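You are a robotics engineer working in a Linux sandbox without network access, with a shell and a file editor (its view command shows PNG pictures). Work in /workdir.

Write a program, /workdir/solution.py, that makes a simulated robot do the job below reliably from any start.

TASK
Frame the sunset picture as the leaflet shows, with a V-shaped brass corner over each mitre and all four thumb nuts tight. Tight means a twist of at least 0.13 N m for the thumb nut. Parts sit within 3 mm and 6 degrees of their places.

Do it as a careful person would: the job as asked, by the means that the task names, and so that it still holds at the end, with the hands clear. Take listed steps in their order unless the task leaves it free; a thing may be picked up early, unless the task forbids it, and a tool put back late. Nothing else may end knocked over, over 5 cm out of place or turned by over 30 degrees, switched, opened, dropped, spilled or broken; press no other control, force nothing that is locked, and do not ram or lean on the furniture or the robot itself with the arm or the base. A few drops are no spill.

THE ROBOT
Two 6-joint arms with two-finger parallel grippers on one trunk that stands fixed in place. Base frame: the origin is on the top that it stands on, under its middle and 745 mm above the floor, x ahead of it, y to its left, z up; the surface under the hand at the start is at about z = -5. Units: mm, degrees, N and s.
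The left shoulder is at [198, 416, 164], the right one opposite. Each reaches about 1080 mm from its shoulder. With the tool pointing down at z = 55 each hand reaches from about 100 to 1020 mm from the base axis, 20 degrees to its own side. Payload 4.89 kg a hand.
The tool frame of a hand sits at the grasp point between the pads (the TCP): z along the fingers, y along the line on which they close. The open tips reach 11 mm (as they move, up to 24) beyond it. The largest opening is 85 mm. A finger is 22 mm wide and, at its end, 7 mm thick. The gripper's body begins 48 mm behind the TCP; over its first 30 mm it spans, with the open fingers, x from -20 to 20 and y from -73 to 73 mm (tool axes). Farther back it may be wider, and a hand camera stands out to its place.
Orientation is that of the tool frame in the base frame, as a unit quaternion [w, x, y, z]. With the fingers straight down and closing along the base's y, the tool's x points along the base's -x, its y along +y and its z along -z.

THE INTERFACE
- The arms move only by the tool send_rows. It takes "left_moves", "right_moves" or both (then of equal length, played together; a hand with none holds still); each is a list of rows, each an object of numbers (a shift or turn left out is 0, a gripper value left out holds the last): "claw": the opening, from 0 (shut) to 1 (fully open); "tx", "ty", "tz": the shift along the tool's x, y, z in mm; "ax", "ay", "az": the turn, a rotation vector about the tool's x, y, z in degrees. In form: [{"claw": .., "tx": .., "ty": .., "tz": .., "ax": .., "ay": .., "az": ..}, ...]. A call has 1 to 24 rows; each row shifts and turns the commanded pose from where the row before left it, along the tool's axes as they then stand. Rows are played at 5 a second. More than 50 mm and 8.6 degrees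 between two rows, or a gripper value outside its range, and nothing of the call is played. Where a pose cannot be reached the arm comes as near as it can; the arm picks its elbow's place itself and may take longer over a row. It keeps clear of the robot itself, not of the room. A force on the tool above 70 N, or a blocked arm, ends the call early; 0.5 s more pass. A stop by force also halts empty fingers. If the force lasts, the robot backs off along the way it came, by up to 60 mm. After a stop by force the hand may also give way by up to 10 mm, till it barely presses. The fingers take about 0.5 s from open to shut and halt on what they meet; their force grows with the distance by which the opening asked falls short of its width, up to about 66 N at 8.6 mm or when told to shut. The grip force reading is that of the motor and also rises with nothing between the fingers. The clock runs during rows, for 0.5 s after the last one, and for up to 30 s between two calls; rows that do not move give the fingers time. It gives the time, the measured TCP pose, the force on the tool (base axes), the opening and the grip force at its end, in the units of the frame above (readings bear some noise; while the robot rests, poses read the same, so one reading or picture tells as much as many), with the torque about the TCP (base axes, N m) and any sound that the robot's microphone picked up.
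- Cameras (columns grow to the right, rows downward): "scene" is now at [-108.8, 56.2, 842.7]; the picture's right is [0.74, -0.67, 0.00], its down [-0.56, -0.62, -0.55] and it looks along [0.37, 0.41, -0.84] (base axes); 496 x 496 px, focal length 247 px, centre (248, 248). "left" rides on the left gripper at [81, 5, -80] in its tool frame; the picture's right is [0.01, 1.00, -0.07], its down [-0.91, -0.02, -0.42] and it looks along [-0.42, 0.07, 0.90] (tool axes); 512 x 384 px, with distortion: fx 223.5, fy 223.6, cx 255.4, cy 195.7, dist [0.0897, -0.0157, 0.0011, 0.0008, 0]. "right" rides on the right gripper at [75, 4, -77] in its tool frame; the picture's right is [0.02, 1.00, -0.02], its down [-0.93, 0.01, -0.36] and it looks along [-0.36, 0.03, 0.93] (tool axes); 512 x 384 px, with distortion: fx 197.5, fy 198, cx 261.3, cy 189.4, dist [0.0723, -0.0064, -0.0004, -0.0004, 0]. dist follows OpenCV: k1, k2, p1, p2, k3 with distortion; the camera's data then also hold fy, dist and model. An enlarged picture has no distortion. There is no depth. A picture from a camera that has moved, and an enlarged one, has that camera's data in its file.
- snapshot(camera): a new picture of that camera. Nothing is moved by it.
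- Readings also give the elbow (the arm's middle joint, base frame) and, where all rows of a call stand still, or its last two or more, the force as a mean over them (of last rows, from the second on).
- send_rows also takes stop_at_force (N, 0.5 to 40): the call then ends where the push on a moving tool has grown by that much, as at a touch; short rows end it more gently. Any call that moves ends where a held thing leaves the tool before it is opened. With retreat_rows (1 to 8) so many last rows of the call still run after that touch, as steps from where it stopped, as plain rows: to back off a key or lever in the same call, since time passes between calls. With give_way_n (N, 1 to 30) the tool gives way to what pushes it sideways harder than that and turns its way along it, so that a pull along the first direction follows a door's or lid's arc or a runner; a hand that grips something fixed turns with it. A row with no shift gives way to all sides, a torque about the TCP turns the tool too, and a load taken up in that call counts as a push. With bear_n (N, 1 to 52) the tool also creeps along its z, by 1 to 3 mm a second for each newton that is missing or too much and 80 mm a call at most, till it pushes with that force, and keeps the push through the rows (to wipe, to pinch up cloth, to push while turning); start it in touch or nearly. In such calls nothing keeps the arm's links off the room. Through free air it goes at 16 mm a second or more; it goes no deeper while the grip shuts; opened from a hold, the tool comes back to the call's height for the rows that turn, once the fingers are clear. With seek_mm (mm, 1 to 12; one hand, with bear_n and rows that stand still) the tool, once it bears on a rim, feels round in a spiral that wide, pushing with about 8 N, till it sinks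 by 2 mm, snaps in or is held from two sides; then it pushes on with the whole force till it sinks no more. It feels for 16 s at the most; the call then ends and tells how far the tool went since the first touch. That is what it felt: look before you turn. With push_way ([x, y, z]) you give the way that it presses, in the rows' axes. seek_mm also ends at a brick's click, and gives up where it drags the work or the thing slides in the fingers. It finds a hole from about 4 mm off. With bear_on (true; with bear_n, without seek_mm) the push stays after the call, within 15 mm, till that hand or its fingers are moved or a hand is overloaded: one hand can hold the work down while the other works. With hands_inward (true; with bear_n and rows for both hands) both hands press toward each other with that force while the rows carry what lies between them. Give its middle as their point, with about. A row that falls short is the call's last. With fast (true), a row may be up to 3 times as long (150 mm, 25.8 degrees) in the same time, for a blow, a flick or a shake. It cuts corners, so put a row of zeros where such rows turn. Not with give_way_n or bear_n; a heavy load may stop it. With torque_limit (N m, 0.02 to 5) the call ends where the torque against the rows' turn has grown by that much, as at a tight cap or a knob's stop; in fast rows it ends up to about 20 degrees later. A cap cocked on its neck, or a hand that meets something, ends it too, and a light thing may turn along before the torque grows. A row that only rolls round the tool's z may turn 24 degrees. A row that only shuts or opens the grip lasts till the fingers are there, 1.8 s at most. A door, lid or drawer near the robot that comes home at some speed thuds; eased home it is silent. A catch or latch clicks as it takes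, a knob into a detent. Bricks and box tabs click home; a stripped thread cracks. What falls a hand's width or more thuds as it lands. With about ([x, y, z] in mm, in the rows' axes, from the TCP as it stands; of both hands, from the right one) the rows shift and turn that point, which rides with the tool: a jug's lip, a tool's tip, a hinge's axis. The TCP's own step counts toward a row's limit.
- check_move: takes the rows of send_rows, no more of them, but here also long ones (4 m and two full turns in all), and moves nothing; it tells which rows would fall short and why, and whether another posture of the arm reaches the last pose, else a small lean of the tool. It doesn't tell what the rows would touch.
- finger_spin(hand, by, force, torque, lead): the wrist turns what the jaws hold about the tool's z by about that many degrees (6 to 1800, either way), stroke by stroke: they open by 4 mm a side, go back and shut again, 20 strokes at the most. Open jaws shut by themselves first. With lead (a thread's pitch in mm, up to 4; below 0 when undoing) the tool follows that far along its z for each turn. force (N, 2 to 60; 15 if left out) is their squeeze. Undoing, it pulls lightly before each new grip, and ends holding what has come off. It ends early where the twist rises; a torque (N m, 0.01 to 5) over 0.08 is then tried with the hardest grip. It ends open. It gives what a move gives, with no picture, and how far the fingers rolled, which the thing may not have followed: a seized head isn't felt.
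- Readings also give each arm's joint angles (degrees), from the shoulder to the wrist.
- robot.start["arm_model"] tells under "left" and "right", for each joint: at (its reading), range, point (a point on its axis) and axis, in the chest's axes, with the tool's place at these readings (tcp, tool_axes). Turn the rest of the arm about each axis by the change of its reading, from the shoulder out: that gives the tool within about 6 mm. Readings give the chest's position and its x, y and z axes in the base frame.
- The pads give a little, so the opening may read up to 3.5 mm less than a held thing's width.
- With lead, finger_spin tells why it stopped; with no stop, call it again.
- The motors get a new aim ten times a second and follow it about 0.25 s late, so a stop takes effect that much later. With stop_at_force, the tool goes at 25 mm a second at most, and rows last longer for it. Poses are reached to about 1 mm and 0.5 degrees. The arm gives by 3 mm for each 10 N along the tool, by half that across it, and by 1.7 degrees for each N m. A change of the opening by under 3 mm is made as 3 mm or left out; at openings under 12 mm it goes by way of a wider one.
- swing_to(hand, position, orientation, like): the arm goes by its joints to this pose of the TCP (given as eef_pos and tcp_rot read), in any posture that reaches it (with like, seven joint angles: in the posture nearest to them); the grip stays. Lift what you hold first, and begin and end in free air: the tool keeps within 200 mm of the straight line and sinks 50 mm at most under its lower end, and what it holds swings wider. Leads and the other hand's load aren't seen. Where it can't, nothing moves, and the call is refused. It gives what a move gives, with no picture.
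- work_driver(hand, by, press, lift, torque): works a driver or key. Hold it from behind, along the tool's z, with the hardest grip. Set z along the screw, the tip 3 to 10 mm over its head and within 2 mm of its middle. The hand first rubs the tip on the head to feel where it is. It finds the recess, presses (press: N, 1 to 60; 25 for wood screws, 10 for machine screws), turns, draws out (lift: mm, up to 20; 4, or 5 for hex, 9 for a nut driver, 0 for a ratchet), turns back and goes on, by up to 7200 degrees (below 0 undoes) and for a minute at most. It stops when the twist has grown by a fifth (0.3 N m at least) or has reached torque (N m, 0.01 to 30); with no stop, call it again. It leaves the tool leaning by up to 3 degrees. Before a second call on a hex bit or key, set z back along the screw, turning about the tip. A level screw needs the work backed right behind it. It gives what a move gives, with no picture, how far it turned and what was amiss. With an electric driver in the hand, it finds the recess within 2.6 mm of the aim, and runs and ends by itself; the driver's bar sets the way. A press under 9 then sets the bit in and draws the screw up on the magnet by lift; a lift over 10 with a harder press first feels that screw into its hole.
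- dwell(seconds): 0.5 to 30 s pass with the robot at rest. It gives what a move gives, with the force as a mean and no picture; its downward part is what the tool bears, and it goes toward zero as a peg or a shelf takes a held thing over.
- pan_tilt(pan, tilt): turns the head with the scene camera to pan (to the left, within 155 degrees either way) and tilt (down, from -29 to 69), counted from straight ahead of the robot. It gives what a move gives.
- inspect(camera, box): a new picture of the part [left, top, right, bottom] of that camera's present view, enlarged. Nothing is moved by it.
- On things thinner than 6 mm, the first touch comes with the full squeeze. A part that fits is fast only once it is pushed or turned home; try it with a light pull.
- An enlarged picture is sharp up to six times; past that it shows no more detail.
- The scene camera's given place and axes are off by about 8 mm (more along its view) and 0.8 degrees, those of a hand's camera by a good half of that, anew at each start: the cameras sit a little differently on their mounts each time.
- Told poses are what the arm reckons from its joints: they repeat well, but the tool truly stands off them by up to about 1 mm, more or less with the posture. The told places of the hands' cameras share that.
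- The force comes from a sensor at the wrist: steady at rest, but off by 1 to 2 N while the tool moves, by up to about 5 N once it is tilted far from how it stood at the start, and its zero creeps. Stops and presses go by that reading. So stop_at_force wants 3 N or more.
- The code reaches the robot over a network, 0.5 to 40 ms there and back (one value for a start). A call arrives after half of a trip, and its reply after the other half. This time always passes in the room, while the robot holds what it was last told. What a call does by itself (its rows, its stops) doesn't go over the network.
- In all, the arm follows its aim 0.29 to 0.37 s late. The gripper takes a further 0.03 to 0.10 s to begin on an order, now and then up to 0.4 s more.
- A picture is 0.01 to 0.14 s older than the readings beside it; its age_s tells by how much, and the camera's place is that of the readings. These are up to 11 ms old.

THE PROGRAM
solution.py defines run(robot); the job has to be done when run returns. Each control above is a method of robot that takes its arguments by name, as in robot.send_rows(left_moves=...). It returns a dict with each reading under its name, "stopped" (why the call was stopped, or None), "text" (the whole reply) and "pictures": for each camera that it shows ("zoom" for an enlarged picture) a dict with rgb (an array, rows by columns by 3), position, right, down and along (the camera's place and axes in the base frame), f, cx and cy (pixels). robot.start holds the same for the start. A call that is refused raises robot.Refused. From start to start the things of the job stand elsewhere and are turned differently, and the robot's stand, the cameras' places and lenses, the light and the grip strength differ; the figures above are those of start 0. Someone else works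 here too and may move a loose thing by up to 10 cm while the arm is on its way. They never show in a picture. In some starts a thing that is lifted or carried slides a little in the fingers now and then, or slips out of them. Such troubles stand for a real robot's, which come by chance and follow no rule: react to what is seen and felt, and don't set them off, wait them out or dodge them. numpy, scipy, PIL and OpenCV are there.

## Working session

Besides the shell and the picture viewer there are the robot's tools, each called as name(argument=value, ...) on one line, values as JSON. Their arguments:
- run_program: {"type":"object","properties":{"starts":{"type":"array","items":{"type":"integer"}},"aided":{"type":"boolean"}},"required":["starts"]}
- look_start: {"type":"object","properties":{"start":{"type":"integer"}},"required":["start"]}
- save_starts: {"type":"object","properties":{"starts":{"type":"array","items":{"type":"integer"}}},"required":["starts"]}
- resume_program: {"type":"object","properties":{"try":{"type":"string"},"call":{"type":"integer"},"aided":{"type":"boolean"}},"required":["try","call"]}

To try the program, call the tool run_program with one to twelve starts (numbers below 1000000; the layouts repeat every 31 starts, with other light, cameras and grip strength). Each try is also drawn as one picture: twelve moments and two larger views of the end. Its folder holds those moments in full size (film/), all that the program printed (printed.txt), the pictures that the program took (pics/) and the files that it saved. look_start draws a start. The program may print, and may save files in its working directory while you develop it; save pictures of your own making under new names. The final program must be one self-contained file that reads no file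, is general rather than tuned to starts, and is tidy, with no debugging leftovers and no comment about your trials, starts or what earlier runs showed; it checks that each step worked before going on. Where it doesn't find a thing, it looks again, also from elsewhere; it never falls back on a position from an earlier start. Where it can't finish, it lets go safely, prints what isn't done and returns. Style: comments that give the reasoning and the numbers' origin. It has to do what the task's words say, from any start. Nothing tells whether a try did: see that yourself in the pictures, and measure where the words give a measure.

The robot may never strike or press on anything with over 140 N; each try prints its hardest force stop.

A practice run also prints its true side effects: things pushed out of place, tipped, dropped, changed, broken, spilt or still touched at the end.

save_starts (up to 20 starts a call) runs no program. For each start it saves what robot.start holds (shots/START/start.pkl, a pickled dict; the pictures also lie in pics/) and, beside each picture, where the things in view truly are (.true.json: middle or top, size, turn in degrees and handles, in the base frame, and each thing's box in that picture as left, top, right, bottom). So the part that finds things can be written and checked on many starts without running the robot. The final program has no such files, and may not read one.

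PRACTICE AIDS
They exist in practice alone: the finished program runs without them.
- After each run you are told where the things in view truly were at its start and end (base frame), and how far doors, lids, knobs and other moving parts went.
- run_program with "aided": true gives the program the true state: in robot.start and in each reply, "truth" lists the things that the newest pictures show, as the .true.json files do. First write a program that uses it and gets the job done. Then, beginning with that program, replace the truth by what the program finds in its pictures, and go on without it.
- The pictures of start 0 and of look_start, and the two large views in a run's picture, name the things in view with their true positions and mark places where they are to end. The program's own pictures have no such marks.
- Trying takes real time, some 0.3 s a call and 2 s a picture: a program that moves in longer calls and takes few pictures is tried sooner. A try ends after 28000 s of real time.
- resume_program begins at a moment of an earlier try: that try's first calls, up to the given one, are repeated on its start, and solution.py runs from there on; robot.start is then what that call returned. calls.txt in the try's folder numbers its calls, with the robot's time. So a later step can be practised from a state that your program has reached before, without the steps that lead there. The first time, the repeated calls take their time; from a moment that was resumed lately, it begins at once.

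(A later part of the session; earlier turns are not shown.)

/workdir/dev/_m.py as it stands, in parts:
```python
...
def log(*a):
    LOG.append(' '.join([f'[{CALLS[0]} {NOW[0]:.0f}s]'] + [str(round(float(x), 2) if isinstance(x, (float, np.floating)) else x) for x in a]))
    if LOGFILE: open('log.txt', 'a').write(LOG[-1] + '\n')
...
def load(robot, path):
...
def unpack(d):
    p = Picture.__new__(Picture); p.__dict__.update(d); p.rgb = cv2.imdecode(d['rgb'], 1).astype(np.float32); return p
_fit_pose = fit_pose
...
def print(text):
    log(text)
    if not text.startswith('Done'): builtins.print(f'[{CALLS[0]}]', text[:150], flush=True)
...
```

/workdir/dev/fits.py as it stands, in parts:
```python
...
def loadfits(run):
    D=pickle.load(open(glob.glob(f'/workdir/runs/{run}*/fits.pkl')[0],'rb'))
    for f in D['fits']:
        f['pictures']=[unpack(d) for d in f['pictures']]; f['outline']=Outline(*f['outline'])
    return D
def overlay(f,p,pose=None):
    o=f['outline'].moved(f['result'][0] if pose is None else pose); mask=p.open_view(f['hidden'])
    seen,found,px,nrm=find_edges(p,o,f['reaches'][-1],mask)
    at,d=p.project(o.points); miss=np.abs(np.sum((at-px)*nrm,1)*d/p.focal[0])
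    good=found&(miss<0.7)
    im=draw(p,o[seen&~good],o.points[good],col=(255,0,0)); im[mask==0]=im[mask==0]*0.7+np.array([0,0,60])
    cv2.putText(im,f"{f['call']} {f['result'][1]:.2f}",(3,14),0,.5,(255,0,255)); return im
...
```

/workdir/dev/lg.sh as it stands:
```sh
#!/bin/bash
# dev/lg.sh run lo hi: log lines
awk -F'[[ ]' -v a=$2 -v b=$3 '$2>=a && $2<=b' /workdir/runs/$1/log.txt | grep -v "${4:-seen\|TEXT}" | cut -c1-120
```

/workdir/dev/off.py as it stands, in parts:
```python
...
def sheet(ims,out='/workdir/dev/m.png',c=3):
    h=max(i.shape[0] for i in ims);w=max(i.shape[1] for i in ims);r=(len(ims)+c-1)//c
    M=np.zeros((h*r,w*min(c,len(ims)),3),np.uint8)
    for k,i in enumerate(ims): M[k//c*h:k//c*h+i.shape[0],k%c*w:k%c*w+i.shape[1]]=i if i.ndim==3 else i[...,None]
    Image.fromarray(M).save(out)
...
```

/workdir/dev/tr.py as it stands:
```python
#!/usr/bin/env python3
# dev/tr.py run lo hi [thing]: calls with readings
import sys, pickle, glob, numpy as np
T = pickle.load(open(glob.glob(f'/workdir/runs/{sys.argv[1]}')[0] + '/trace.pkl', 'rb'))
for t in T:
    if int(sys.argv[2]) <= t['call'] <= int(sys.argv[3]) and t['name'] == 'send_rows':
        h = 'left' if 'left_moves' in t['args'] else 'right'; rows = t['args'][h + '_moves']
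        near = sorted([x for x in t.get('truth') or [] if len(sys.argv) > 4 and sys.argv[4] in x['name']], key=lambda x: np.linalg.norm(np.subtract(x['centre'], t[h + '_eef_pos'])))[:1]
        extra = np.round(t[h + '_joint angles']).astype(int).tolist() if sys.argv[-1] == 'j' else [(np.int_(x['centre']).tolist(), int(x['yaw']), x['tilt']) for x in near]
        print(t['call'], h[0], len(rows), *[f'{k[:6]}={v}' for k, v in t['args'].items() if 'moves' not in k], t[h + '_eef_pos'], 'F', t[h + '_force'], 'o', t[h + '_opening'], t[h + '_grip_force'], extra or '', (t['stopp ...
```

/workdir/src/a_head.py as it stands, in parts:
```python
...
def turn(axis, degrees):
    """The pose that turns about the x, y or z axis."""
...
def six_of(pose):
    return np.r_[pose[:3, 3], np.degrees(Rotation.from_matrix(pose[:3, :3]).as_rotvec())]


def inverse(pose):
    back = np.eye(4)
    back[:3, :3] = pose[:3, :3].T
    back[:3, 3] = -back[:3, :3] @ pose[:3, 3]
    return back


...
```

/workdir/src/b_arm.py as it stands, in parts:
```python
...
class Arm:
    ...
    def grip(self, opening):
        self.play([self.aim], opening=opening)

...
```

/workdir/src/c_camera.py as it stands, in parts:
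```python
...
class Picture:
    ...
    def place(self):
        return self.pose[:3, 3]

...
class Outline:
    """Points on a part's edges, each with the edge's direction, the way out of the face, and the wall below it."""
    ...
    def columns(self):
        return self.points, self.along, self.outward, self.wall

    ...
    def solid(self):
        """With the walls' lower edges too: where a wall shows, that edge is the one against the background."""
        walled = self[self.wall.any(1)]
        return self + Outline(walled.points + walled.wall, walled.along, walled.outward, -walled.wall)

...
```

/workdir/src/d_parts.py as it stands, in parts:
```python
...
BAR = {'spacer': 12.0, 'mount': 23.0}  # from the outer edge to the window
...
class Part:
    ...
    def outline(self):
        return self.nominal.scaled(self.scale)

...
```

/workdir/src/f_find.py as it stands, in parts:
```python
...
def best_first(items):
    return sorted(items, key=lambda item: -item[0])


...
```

View /workdir/dev/m.png

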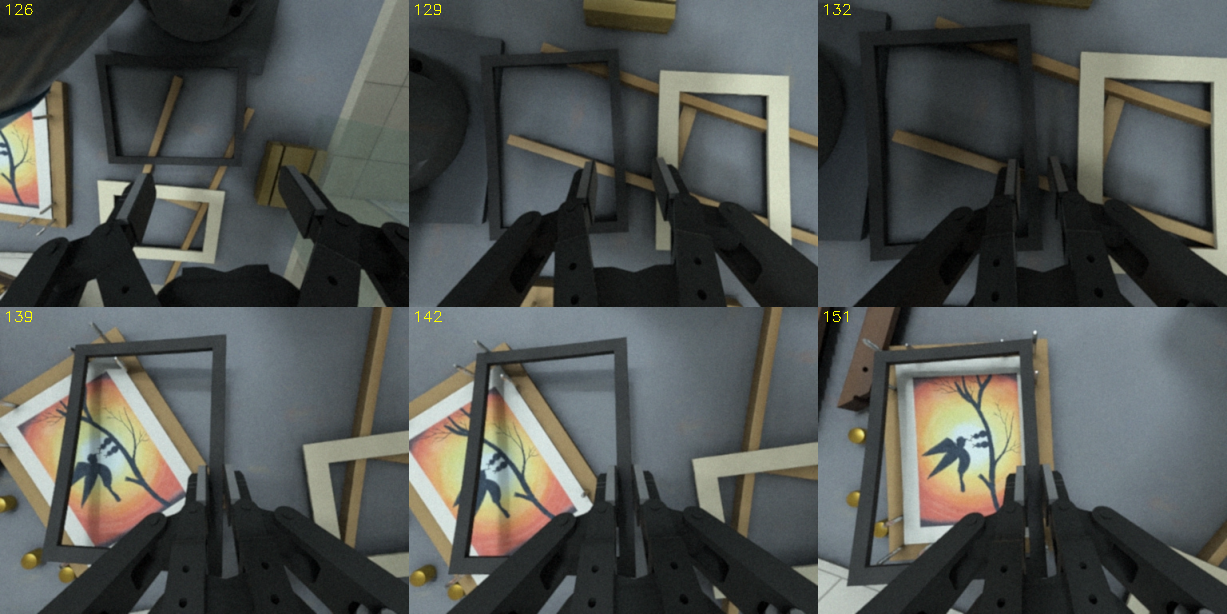

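```bash
cd /workdir
cat dev/fits.py | head -20; cat > dev/t30.py <<'E'
exec(open('/workdir/dev/off.py').read())
for run in sorted(glob.glob('runs/035*')):
    F = pickle.load(open(run + '/fits.pkl', 'rb'))['fits']; L = open(run + '/log.txt').read().split('\n'); out = []
    for f in F:
        if f['frame'] is None: continue
        kind = [l.split('] grip ')[1].split()[0] for l in L if '] grip ' in l and int(l[1:].split()[0]) < f['call']][-1]
        pics = [unpack(p) for p in f['pictures']]; o = Outline(*f['outline']); fr = f['frame']
        loose = {'nut': (1.5, .3, 1.5, 1e-3, 1e-3, 1e-3), 'spacer': (1.5, .3, 2, 6, 3, .3), 'mount': (1.5, .3, 2, 6, 3, .3)}.get(kind, (1.5, .3, 2, .3, 3, .3))
        pose, share = _fit_pose(pics, o, f['pose'], loose, (9, 6, 4, 2.5, 1.5, 1) if kind in BAR else (4, 2.5, 1.5, 1), frame=fr)
        d = six_of(inverse(fr) @ pose @ inverse(f['pose']) @ fr); d0 = six_of(inverse(fr) @ f['result'][0] @ inverse(f['pose']) @ fr)
        if np.abs(d).max() > 1.2 or abs(share - f['result'][1]) > .04: print(run[-3:], f['call'], kind, d0.round(1), round(f['result'][1], 2), d.round(1), round(share, 2))
E
python3 dev/t30.py | tr -s ' '
```

```text
# python3 dev/fits.py run [indices|all] [cols]
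import sys
exec(open('/workdir/dev/off.py').read())
def loadfits(run):
    D=pickle.load(open(glob.glob(f'/workdir/runs/{run}*/fits.pkl')[0],'rb'))
    for f in D['fits']:
        f['pictures']=[unpack(d) for d in f['pictures']]; f['outline']=Outline(*f['outline'])
    return D
def overlay(f,p,pose=None):
    o=f['outline'].moved(f['result'][0] if pose is None else pose); mask=p.open_view(f['hidden'])
    seen,found,px,nrm=find_edges(p,o,f['reaches'][-1],mask)
    at,d=p.project(o.points); miss=np.abs(np.sum((at-px)*nrm,1)*d/p.focal[0])
    good=found&(miss<0.7)
    im=draw(p,o[seen&~good],o.points[good],col=(255,0,0)); im[mask==0]=im[mask==0]*0.7+np.array([0,0,60])
    cv2.putText(im,f"{f['call']} {f['result'][1]:.2f}",(3,14),0,.5,(255,0,255)); return im
if __name__=='__main__':
    D=loadfits(sys.argv[1]); calls=[int(c) for c in sys.argv[2].split(',')] if len(sys.argv)>2 and sys.argv[2]!='all' else None
    sheet([overlay(f,p) for f in D['fits'] if calls is None or f['call'] in calls for p in f['pictures']],c=int(sys.argv[3]) if len(sys.argv)>3 else 3)
124 148 mount [-0.4 0.7 0.2 0.7 0. -0. ] 0.94 [-0.3 0.6 1.3 0.2 0.2 0. ] 0.97
130 140 spacer [-0.7 0. 0. 0.2 0.2 0.3] 0.97 [-0.7 -0. 0.3 -2.1 0.1 0.4] 0.88
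132 371 corner [-0.2 0. -0.2 -0. 0. 0.1] 0.87 [-1.5 -0. 0.9 -0. 3. 0.1] 0.73
132 449 corner [-0.1 -0.1 -0.2 0. 0.1 0. ] 0.73 [-1.8 -0.1 0.9 -0. 3.1 0.2] 0.73
132 490 corner [ 0.3 -0.2 0. -0. 0.1 0.1] 0.69 [-0.8 -0.3 1.2 -0.1 2.9 0.3] 0.72
134 181 spacer [-0.4 0.5 0.1 -0.3 -0.1 -0.3] 0.9 [-0.2 0.2 2.9 4.2 -0.1 -0.3] 0.9
134 215 mount [-0.2 0.2 0.1 0.3 0.1 -0. ] 0.9 [-0.2 0.1 0.7 1.9 -0.2 0. ] 0.95
137 142 spacer [-0.2 0.3 -0. -0. 0.1 -0.1] 0.97 [-0.3 0.3 -0. -2.2 0.3 -0. ] 0.95
137 178 mount [-0.2 0.4 0. -0.3 0. -0. ] 0.89 [-0.2 0.3 0.5 -1.6 -0.2 -0. ] 0.86
137 268 long [-0.1 -0.4 0.4 0. -0.2 0.1] 0.82 [-0.2 -0.2 3. -0. -0.3 -0. ] 0.99
137 448 corner [-0.2 0. -0.1 -0.1 0.2 0.1] 0.76 [-1.8 -0.1 0.8 -0.1 3.1 0.2] 0.72
137 486 corner [ 0.4 0. 0. 0. -0.1 -0.2] 0.72 [-1.3 -0. 1.3 -0. 1.5 -0.1] 0.72
137 524 corner [ 0.3 -0.2 -0.1 -0. -0. 0.1] 0.73 [-1.6 -0.3 1.2 -0.1 2.6 0.2] 0.71
137 562 corner [ 0.1 0.3 0.2 -0. 0.1 -0. ] 0.64 [ 0.8 0.2 -0. 0. 4.1 -0. ] 1.0
137 622 corner [ 0.6 0.3 -0.1 0. -0.1 0. ] 0.96 [ 1.3 0.3 -1. 0. 0.2 -0. ] 0.99
157 143 spacer [-0.5 0.1 0.1 0.3 -0.1 -0.1] 1.0 [ 0.1 0.1 1.5 2.4 -1.5 0.1] 1.0
157 176 mount [ 0.4 0.1 -0.1 0.8 -0. -0.1] 0.98 [ 0.6 -0. -1.5 1. -1.1 0.1] 0.98
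157 364 corner [ 0.2 0.2 -0. -0. 0. 0. ] 0.73 [-1.6 0.1 0.8 0. 3.3 -0.2] 0.67
157 399 corner [-0.6 0.3 0. -0. 0. -0. ] 0.76 [-2.2 0.3 1.3 0. 1.9 0. ] 0.75
157 434 corner [-0.4 0. -0.3 0. 0.1 -0. ] 0.71 [-1.8 0.2 0.5 0.1 2.9 -0.3] 0.7
157 466 corner [ 0. -0. -0.2 0. 0. -0.1] 0.75 [-1.6 -0. 0.8 -0. 2.7 -0.3] 0.73
170 180 mount [0.1 0.7 0.1 1.3 0.1 0.1] 0.95 [0.1 0.7 0.1 1.3 0.2 0.1] 0.95
170 447 corner [-0.2 0.2 0. 0.1 0.1 -0.2] 0.75 [-1.6 0.4 1.2 0.2 3.2 -0.4] 0.71
170 502 corner [ 0.2 0. -0.1 0. 0.1 -0.1] 0.77 [-0.9 0.2 0.9 0.1 3.8 -0.1] 0.73
170 539 corner [-1.4 1. -0.2 0. 0. -0. ] 0.72 [-1. 0.9 2.3 0.4 6.5 -0.1] 0.72
170 595 corner [-0.2 0.5 -0.2 -0. 0.1 0.1] 0.75 [-1.8 0.4 0.8 0. 3.7 0. ] 0.72
172 152 spacer [-0.1 -0.1 0.1 -0.1 0. -0. ] 0.43 [-2. 0. 1.5 0.5 -1.1 0.2] 0.52
172 201 spacer [-1.3 0.2 -0.1 0.8 0.1 0. ] 0.66 [ 0.7 0.2 -0.6 0.3 2.4 0.2] 0.75
172 256 spacer [-0.9 -0.2 0. 0.8 0.2 -0.1] 0.9 [-1.7 -0.3 3.5 1.6 0.8 -0.2] 0.84
175 179 mount [-0. -0.3 0. -0.2 0. -0.1] 0.99 [-0.1 -0.2 0.3 -1.6 -0.1 -0.1] 0.99
175 362 corner [ 1.4 -0.3 0. 0. -0. -0. ] 0.83 [-0.1 -0.2 1.1 0. 2.2 0.1] 0.74
175 395 corner [-0.6 -0.3 -0.2 0. 0.1 -0. ] 0.92 [-1.3 -0.2 0. 0.1 3.1 -0. ] 0.74
175 429 corner [-0. -0.2 -0.3 0. 0. 0. ] 0.79 [-1.7 -0.2 0.3 -0.1 2.7 0.1] 0.76
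175 462 corner [-0.2 -0.4 -0.2 -0. 0.1 -0. ] 0.74 [-1.9 -0.4 0.8 -0. 3.1 -0.1] 0.76
177 177 mount [ 0.6 -0.5 0. 0.1 0.1 -0.2] 0.24 [-1.5 0.6 -0.6 -0. 7.5 -0.3] 0.67
177 223 mount [ 1. 0.2 0.5 0.9 0.1 -0.1] 0.9 [-0.5 0.2 1.6 1.5 0. -0.1] 0.9
```

```bash
cd /workdir && cat > /tmp/a.py <<'E'
__name__ = 'x'; exec(open('/workdir/dev/fits.py').read())
ims = []
for run, c in (('157', 364), ('137', 562), ('170', 539), ('172', 152), ('177', 177), ('177', 223)):
    f = [f for f in loadfits('035_start' + run)['fits'] if f['call'] == c and f['frame'] is not None][0]
    ims.append(cv2.resize(overlay(f, f['pictures'][-1]), (440, 330)))
sheet(ims)
E
python3 /tmp/a.py; dev/lg.sh 035_start177 213 230; python3 dev/tr.py 035_start177 213 230 mount | grep -v " l 1 " | cut -c1-120;  python3 dev/tr.py 035_start170 530 545 corner | grep -v " [lr] 1 " | cut -c1-120; dev/lg.sh 035_start170 536 543;  dev/lg.sh 035_start137 560 569
```

```text
[213 383s] measure mount [ 0.14  0.01 -0.   -0.   -0.   -0.  ] 1.0
[215 386s] grip mount 24.0 23.82
[222 394s] panel [0.3  0.04 0.35] 0.99
[223 396s] in hand [ 1.03  0.21  0.47  0.89  0.08 -0.1 ] 0.9
[225 399s] short 18.71 [ 0.3  0.4 -0.9]
[226 402s] wiggle 0.4 14.21 [-0.5  1.   3.6]
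[227 406s] wiggle 1.2 13.11 [0.2 0.4 3.7]
[228 410s] wiggle 2.2 11.41 [-0.1 -0.3  3.2]
[229 413s] wiggle 3.2 11.31 [ 1.6 -1.3  2.5]
[229 413s] Trouble with the window mount: the mount does not go down.
[230 414s] Trouble letting go: the left arm: stopped in row 2 (left hand): the held thing left the tool; the commanded p
214 l 4 stop_a=4.0 [307.1, 292.0, 26.3] F [0.5, 0.6, 0.4] o 34.0 0.4 [([240, 320, 5], -89, 0)] 
216 l 5 [306.9, 291.9, 66.2] F [1.4, 0.7, -1.5] o 24.0 28.4 [([240, 320, 44], -89, 0)] 
217 l 14 [311.9, 55.4, 84.0] F [0.8, 0.8, -0.7] o 24.0 28.5 [([282, -10, 61], -1, 0)] 
220 l 3 [312.8, 80.6, 84.2] F [0.8, 0.6, -0.9] o 24.0 28.6 [([282, 15, 61], -1, 0)] 
223 l 3 [311.5, 80.2, 84.2] F [1.4, 0.6, -0.9] o 24.0 28.4 [([281, 15, 61], -1, 0)] 
225 l 14 stop_a=4.0 [312.9, 79.8, 54.8] F [0.3, 0.4, -0.9] o 24.0 28.2 [([283, 15, 32], -1, 2)] row 8: the force on the 
226 l 15 bear_n=4 [312.9, 79.8, 52.3] F [-0.5, 1.0, 3.6] o 24.0 28.6 [([283, 15, 29], -1, 3)] 
227 l 15 bear_n=4 [312.8, 79.4, 51.2] F [0.2, 0.4, 3.7] o 24.0 28.6 [([283, 14, 28], -1, 4)] 
228 l 15 bear_n=4 [313.1, 79.5, 49.5] F [-0.1, -0.3, 3.2] o 24.0 27.5 [([283, 14, 28], -1, 6)] 
229 l 15 bear_n=4 [313.0, 79.2, 49.4] F [1.6, -1.3, 2.5] o 24.0 27.6 [([282, 14, 29], -1, 6)] 
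230 l 2 [312.6, 79.5, 49.0] F [0.8, -0.8, 1.5] o 20.0 1.0 [([282, 20, 46], -1, 21)] row 2: the held thing left the tool;
534 l 6 [418.2, 142.5, 78.7] F [0.2, 0.0, -0.6] o 16.8 67.9 [([401, 137, 53], 77, 13)] 
539 l 6 [405.7, 86.9, 78.6] F [0.3, 0.2, -0.3] o 16.8 67.9 [([388, 82, 53], 77, 13)] 
541 l 7 stop_a=4.0 [406.7, 86.3, 57.4] F [0.2, 0.9, -0.6] o 16.8 67.8 [([389, 81, 32], 77, 13)] row 4: the force on the 
542 l 15 bear_n=9 [406.0, 86.6, 54.1] F [-2.5, 5.7, 8.8] o 16.8 67.8 [([389, 81, 29], 77, 12)] 
543 l 15 bear_n=9 [406.0, 86.2, 53.4] F [-1.8, 1.6, 8.2] o 16.8 67.5 [([389, 81, 28], 77, 12)] 
544 l 15 bear_n=9 [406.9, 85.4, 52.8] F [-2.1, 2.0, 7.6] o 16.8 67.5 [([389, 80, 28], 77, 10)] 
545 l 15 bear_n=9 [406.7, 84.9, 52.2] F [-0.2, -0.4, 7.8] o 16.8 67.5 [([389, 80, 27], 78, 9)] 
[537 835s] panel [ 0.07  0.49 -0.22] 0.83
[538 835s] stud [ 0.25 -0.05] 0.87
[539 837s] in hand [-1.4   0.99 -0.18  0.03  0.02 -0.02] 0.72
[541 839s] short 10.16 [ 0.2  0.9 -0.6]
[542 843s] wiggle 0.4 6.86 [-2.5  5.7  8.8]
[543 846s] wiggle 1.2 6.16 [-1.8  1.6  8.2]
[560 1032s] panel [ 0.48 -0.66  0.25] 0.97
[561 1032s] stud [-0.13 -0.05] 0.47
[562 1034s] in hand [ 0.15  0.26  0.21 -0.    0.12 -0.02] 0.64
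[565 1039s] short 2.58 [0.5 1.  0.7]
[566 1042s] wiggle 0.4 2.18 [ 0.4 -0.8  9.4]
[567 1046s] wiggle 1.2 1.98 [-1.8  2.   8.6]
[568 1050s] wiggle 2.2 1.88 [-2.8 -0.1  9.2]
[569 1054s] wiggle 3.2 1.98 [ 0.  -1.   7.9]
[569 1054s] Trouble with a brass corner: the corner does not go down.
```

View /workdir/dev/m.png

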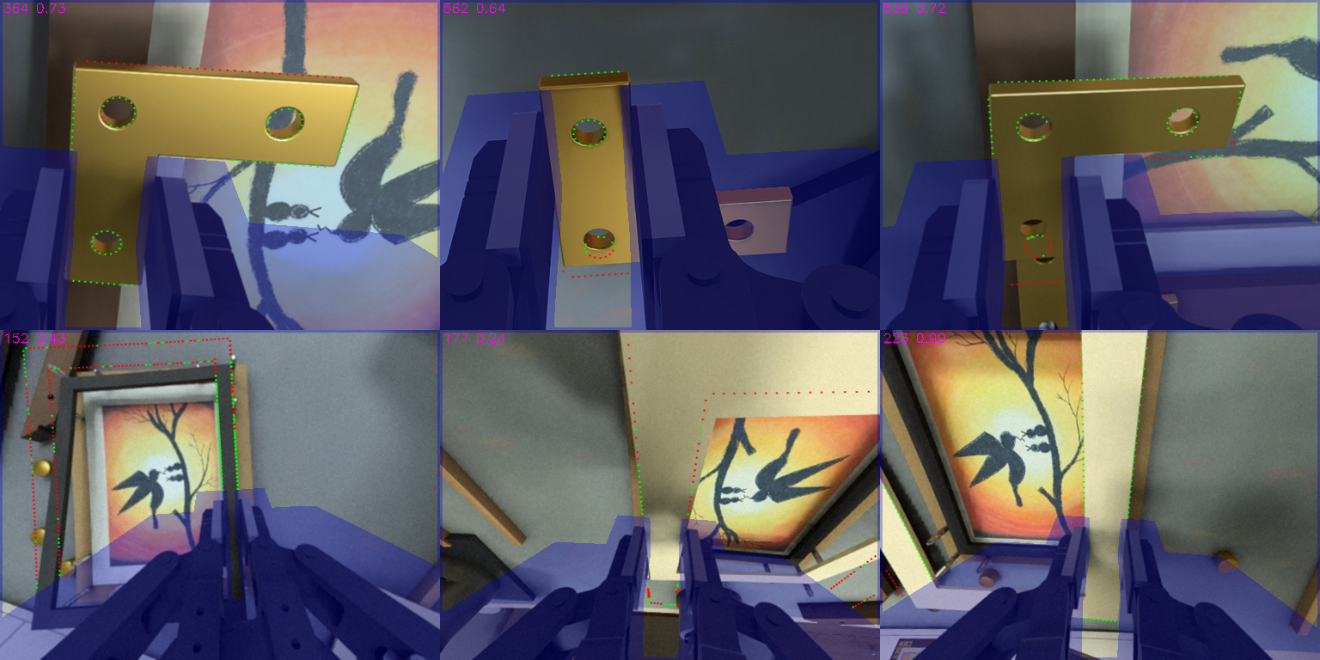

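```bash
cd /workdir && cat > dev/t30.py <<'E'
exec(open('/workdir/dev/off.py').read())
K = {'long': 'long rail', 'short': 'short rail'}; low = []
for run in sorted(glob.glob('runs/035*'))[int(sys.argv[1])::2] + sorted(glob.glob('runs/034*15[34]'))[int(sys.argv[1])::2]:
    F = pickle.load(open(run + '/fits.pkl', 'rb'))['fits']; L = open(run + '/log.txt').read().split('\n'); out = []; s = pickle.load(open(run + '/state_1.pkl', 'rb'))['cell']['scale']
    for f in F:
        if f['frame'] is None: continue
        kind = [l.split('] grip ')[1].split()[0] for l in L if '] grip ' in l and int(l[1:].split()[0]) < f['call']][-1]
        if kind == 'nut': continue
        part = Part(K.get(kind, kind), f['pose'], s); pics = [unpack(p) for p in f['pictures']]; fr = f['frame']; o = part.outline.solid()
        if kind == 'corner': o = Outline(*part.outline.columns()[:3])
        rel = lambda pose: six_of(inverse(fr) @ pose @ inverse(f['pose']) @ fr).round(1)
        droop = 1.0 if kind in BAR else 0.1; t = time.time()
        pose, share = _fit_pose(pics, o, f['pose'], (0.5, 0.3, 0.2, droop, .15, .15), (2.5, 1.5, 1), frame=fr)
        if kind == 'corner': low.append((round(share, 2), round(rel(pose)[0] - rel(f['result'][0])[0], 1)))
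        if share < 0.95:
            fits = [_fit_pose(pics[-1:], o, fr @ turn('y', a) @ turn('x', b) @ inverse(fr) @ f['pose'], (1, .3, 2, 4 * droop, 3, .2), (5, 3, 2, 1.5, 1), frame=fr)[::-1] for a in (-10, -5, 0, 5, 10) for b in ((-8, 0, 8) if kind in BAR else (0,))]
            sh, p = best_first(fits)[0]
            print(run[-3:], f['call'], kind, rel(pose), round(share, 2), rel(p), round(sh, 2), f'{time.time() - t:.0f}s')
print(np.array(low).T)
E
export OMP_NUM_THREADS=1; (python3 dev/t30.py 0 > /tmp/o0 & python3 dev/t30.py 1 > /tmp/o1; wait); cat /tmp/o0 /tmp/o1 | tr -s ' '
```

```text
124 148 mount [-0.4 0.7 0.2 0.7 0. -0. ] 0.94 [-0.2 0.5 1.3 0.2 0.1 -0. ] 0.98 1s
137 178 mount [-0.2 0.4 0. -0.3 0. -0. ] 0.89 [-0.2 0.2 0.8 -0.3 0.1 -0. ] 1.0 1s
137 268 long [-0.1 -0.4 0.4 0. -0.2 0.1] 0.82 [ 0. -0.3 2.8 -0.1 -0.3 0. ] 1.0 0s
137 486 corner [ 0.4 0. 0.1 0. -0. -0.1] 0.91 [-0.5 -0. 1.4 -0. -2.4 0. ] 0.96 0s
137 562 corner [ 0.4 0.2 0.1 0. 0.1 -0. ] 0.55 [ 0.5 0.2 0.7 0. 3.7 -0. ] 1.0 0s
170 146 spacer [-0.1 0.9 -0. -0.3 -0.3 -0.1] 0.94 [-0. 0.7 -0.8 -0.1 -0.6 0.1] 1.0 1s
170 180 mount [0.1 0.7 0.1 1.3 0.1 0.1] 0.95 [ 0.1 0.5 -2.2 9.3 -2.3 0.3] 0.98 1s
170 404 corner [ 0.8 0.4 0.1 0.1 -0. -0.2] 0.94 [ 0.6 0.4 0.2 0.2 -0.3 -0.1] 0.96 0s
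170 539 corner [-2.2 0.8 -0.1 0. 0.1 0.1] 0.65 [-0.1 0.3 3.3 0.4 12. 0. ] 0.89 0s
153 271 short [ 0.3 -0. -0. 0. -0.1 -0.1] 0.93 [ 0.5 -0. -0.6 -0. 0.1 -0.1] 0.94 0s
153 336 corner [-0.1 -0.2 0.2 -0. 0. 0.1] 0.51 [ -0.8 -0.6 0.6 0.6 -15.3 -0.2] 0.54 0s
[[ 0.99 0.99 0.99 0.99 0.99 0.91 1. 0.55 1. 0.94 0.99 0.97 0.65 0.99 0.96 0.98 1. 0.98 0.51 0.98 1. 1. ]
 [ 0. -0.1 -0.1 0.3 -0.1 0. -0.1 0.3 -0.3 0. 0.1 0.1 -0.8 -0.3 -0.1 0.3 -0.3 -0.2 0.1 0.4 0. -0.2 ]]
130 173 mount [-0.5 -0.2 0. -0. 0. 0.1] 0.88 [-0.6 -0.4 0.1 0.2 0.1 0.1] 0.9 1s
134 181 spacer [-0.4 0.5 0.1 -0.3 -0.1 -0.3] 0.9 [-0.3 0.5 2.7 -1.2 0.4 -0.3] 0.92 1s
134 215 mount [-0.1 0.2 0.1 0.3 0.1 -0. ] 0.9 [ 0. 0.1 0.7 1.9 -0.2 0. ] 0.94 1s
134 304 long [-0.2 0.5 0.1 -0. -0.1 -0.3] 0.93 [ 0. 0.3 2.6 0. -0.1 -0.4] 0.99 0s
172 152 spacer [-0.1 -0.1 0.1 -0.1 0. -0. ] 0.42 [ -1.6 0. 1.7 -0.2 -10.2 0. ] 0.7 1s
172 201 spacer [-1.3 0.2 -0.1 0.8 0.1 0. ] 0.66 [-0.4 0. 1.5 1.8 2.4 -0.1] 0.86 1s
172 256 spacer [-0.9 -0.2 0. 0.8 0.1 -0.1] 0.89 [-1.1 0. 0.6 0.7 0. -0.1] 0.89 1s
177 177 mount [ 0.6 -0.5 0.1 -0.1 0.1 -0.2] 0.23 [ 0. 0.2 1.9 3.5 11.1 -0.8] 0.91 1s
177 223 mount [ 1. 0.2 0.5 0.9 0.1 -0.1] 0.9 [ 0. 0.2 0.9 9. -0. -0.1] 0.94 1s
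154 140 spacer [ 0. 0.6 0.1 0.8 -0.1 0. ] 0.69 [-0.2 0.3 -0.7 6.8 -5.8 0.3] 0.85 1s
154 167 mount [ 0.2 0.4 -0.1 0. 0.1 -0. ] 0.95 [ 0.2 0.5 -0.2 0.1 0.3 -0.1] 0.95 1s
[[ 1. 0.99 0.98 0.99]
 [-0.3 0.1 -0.1 -0.1 ]]
```

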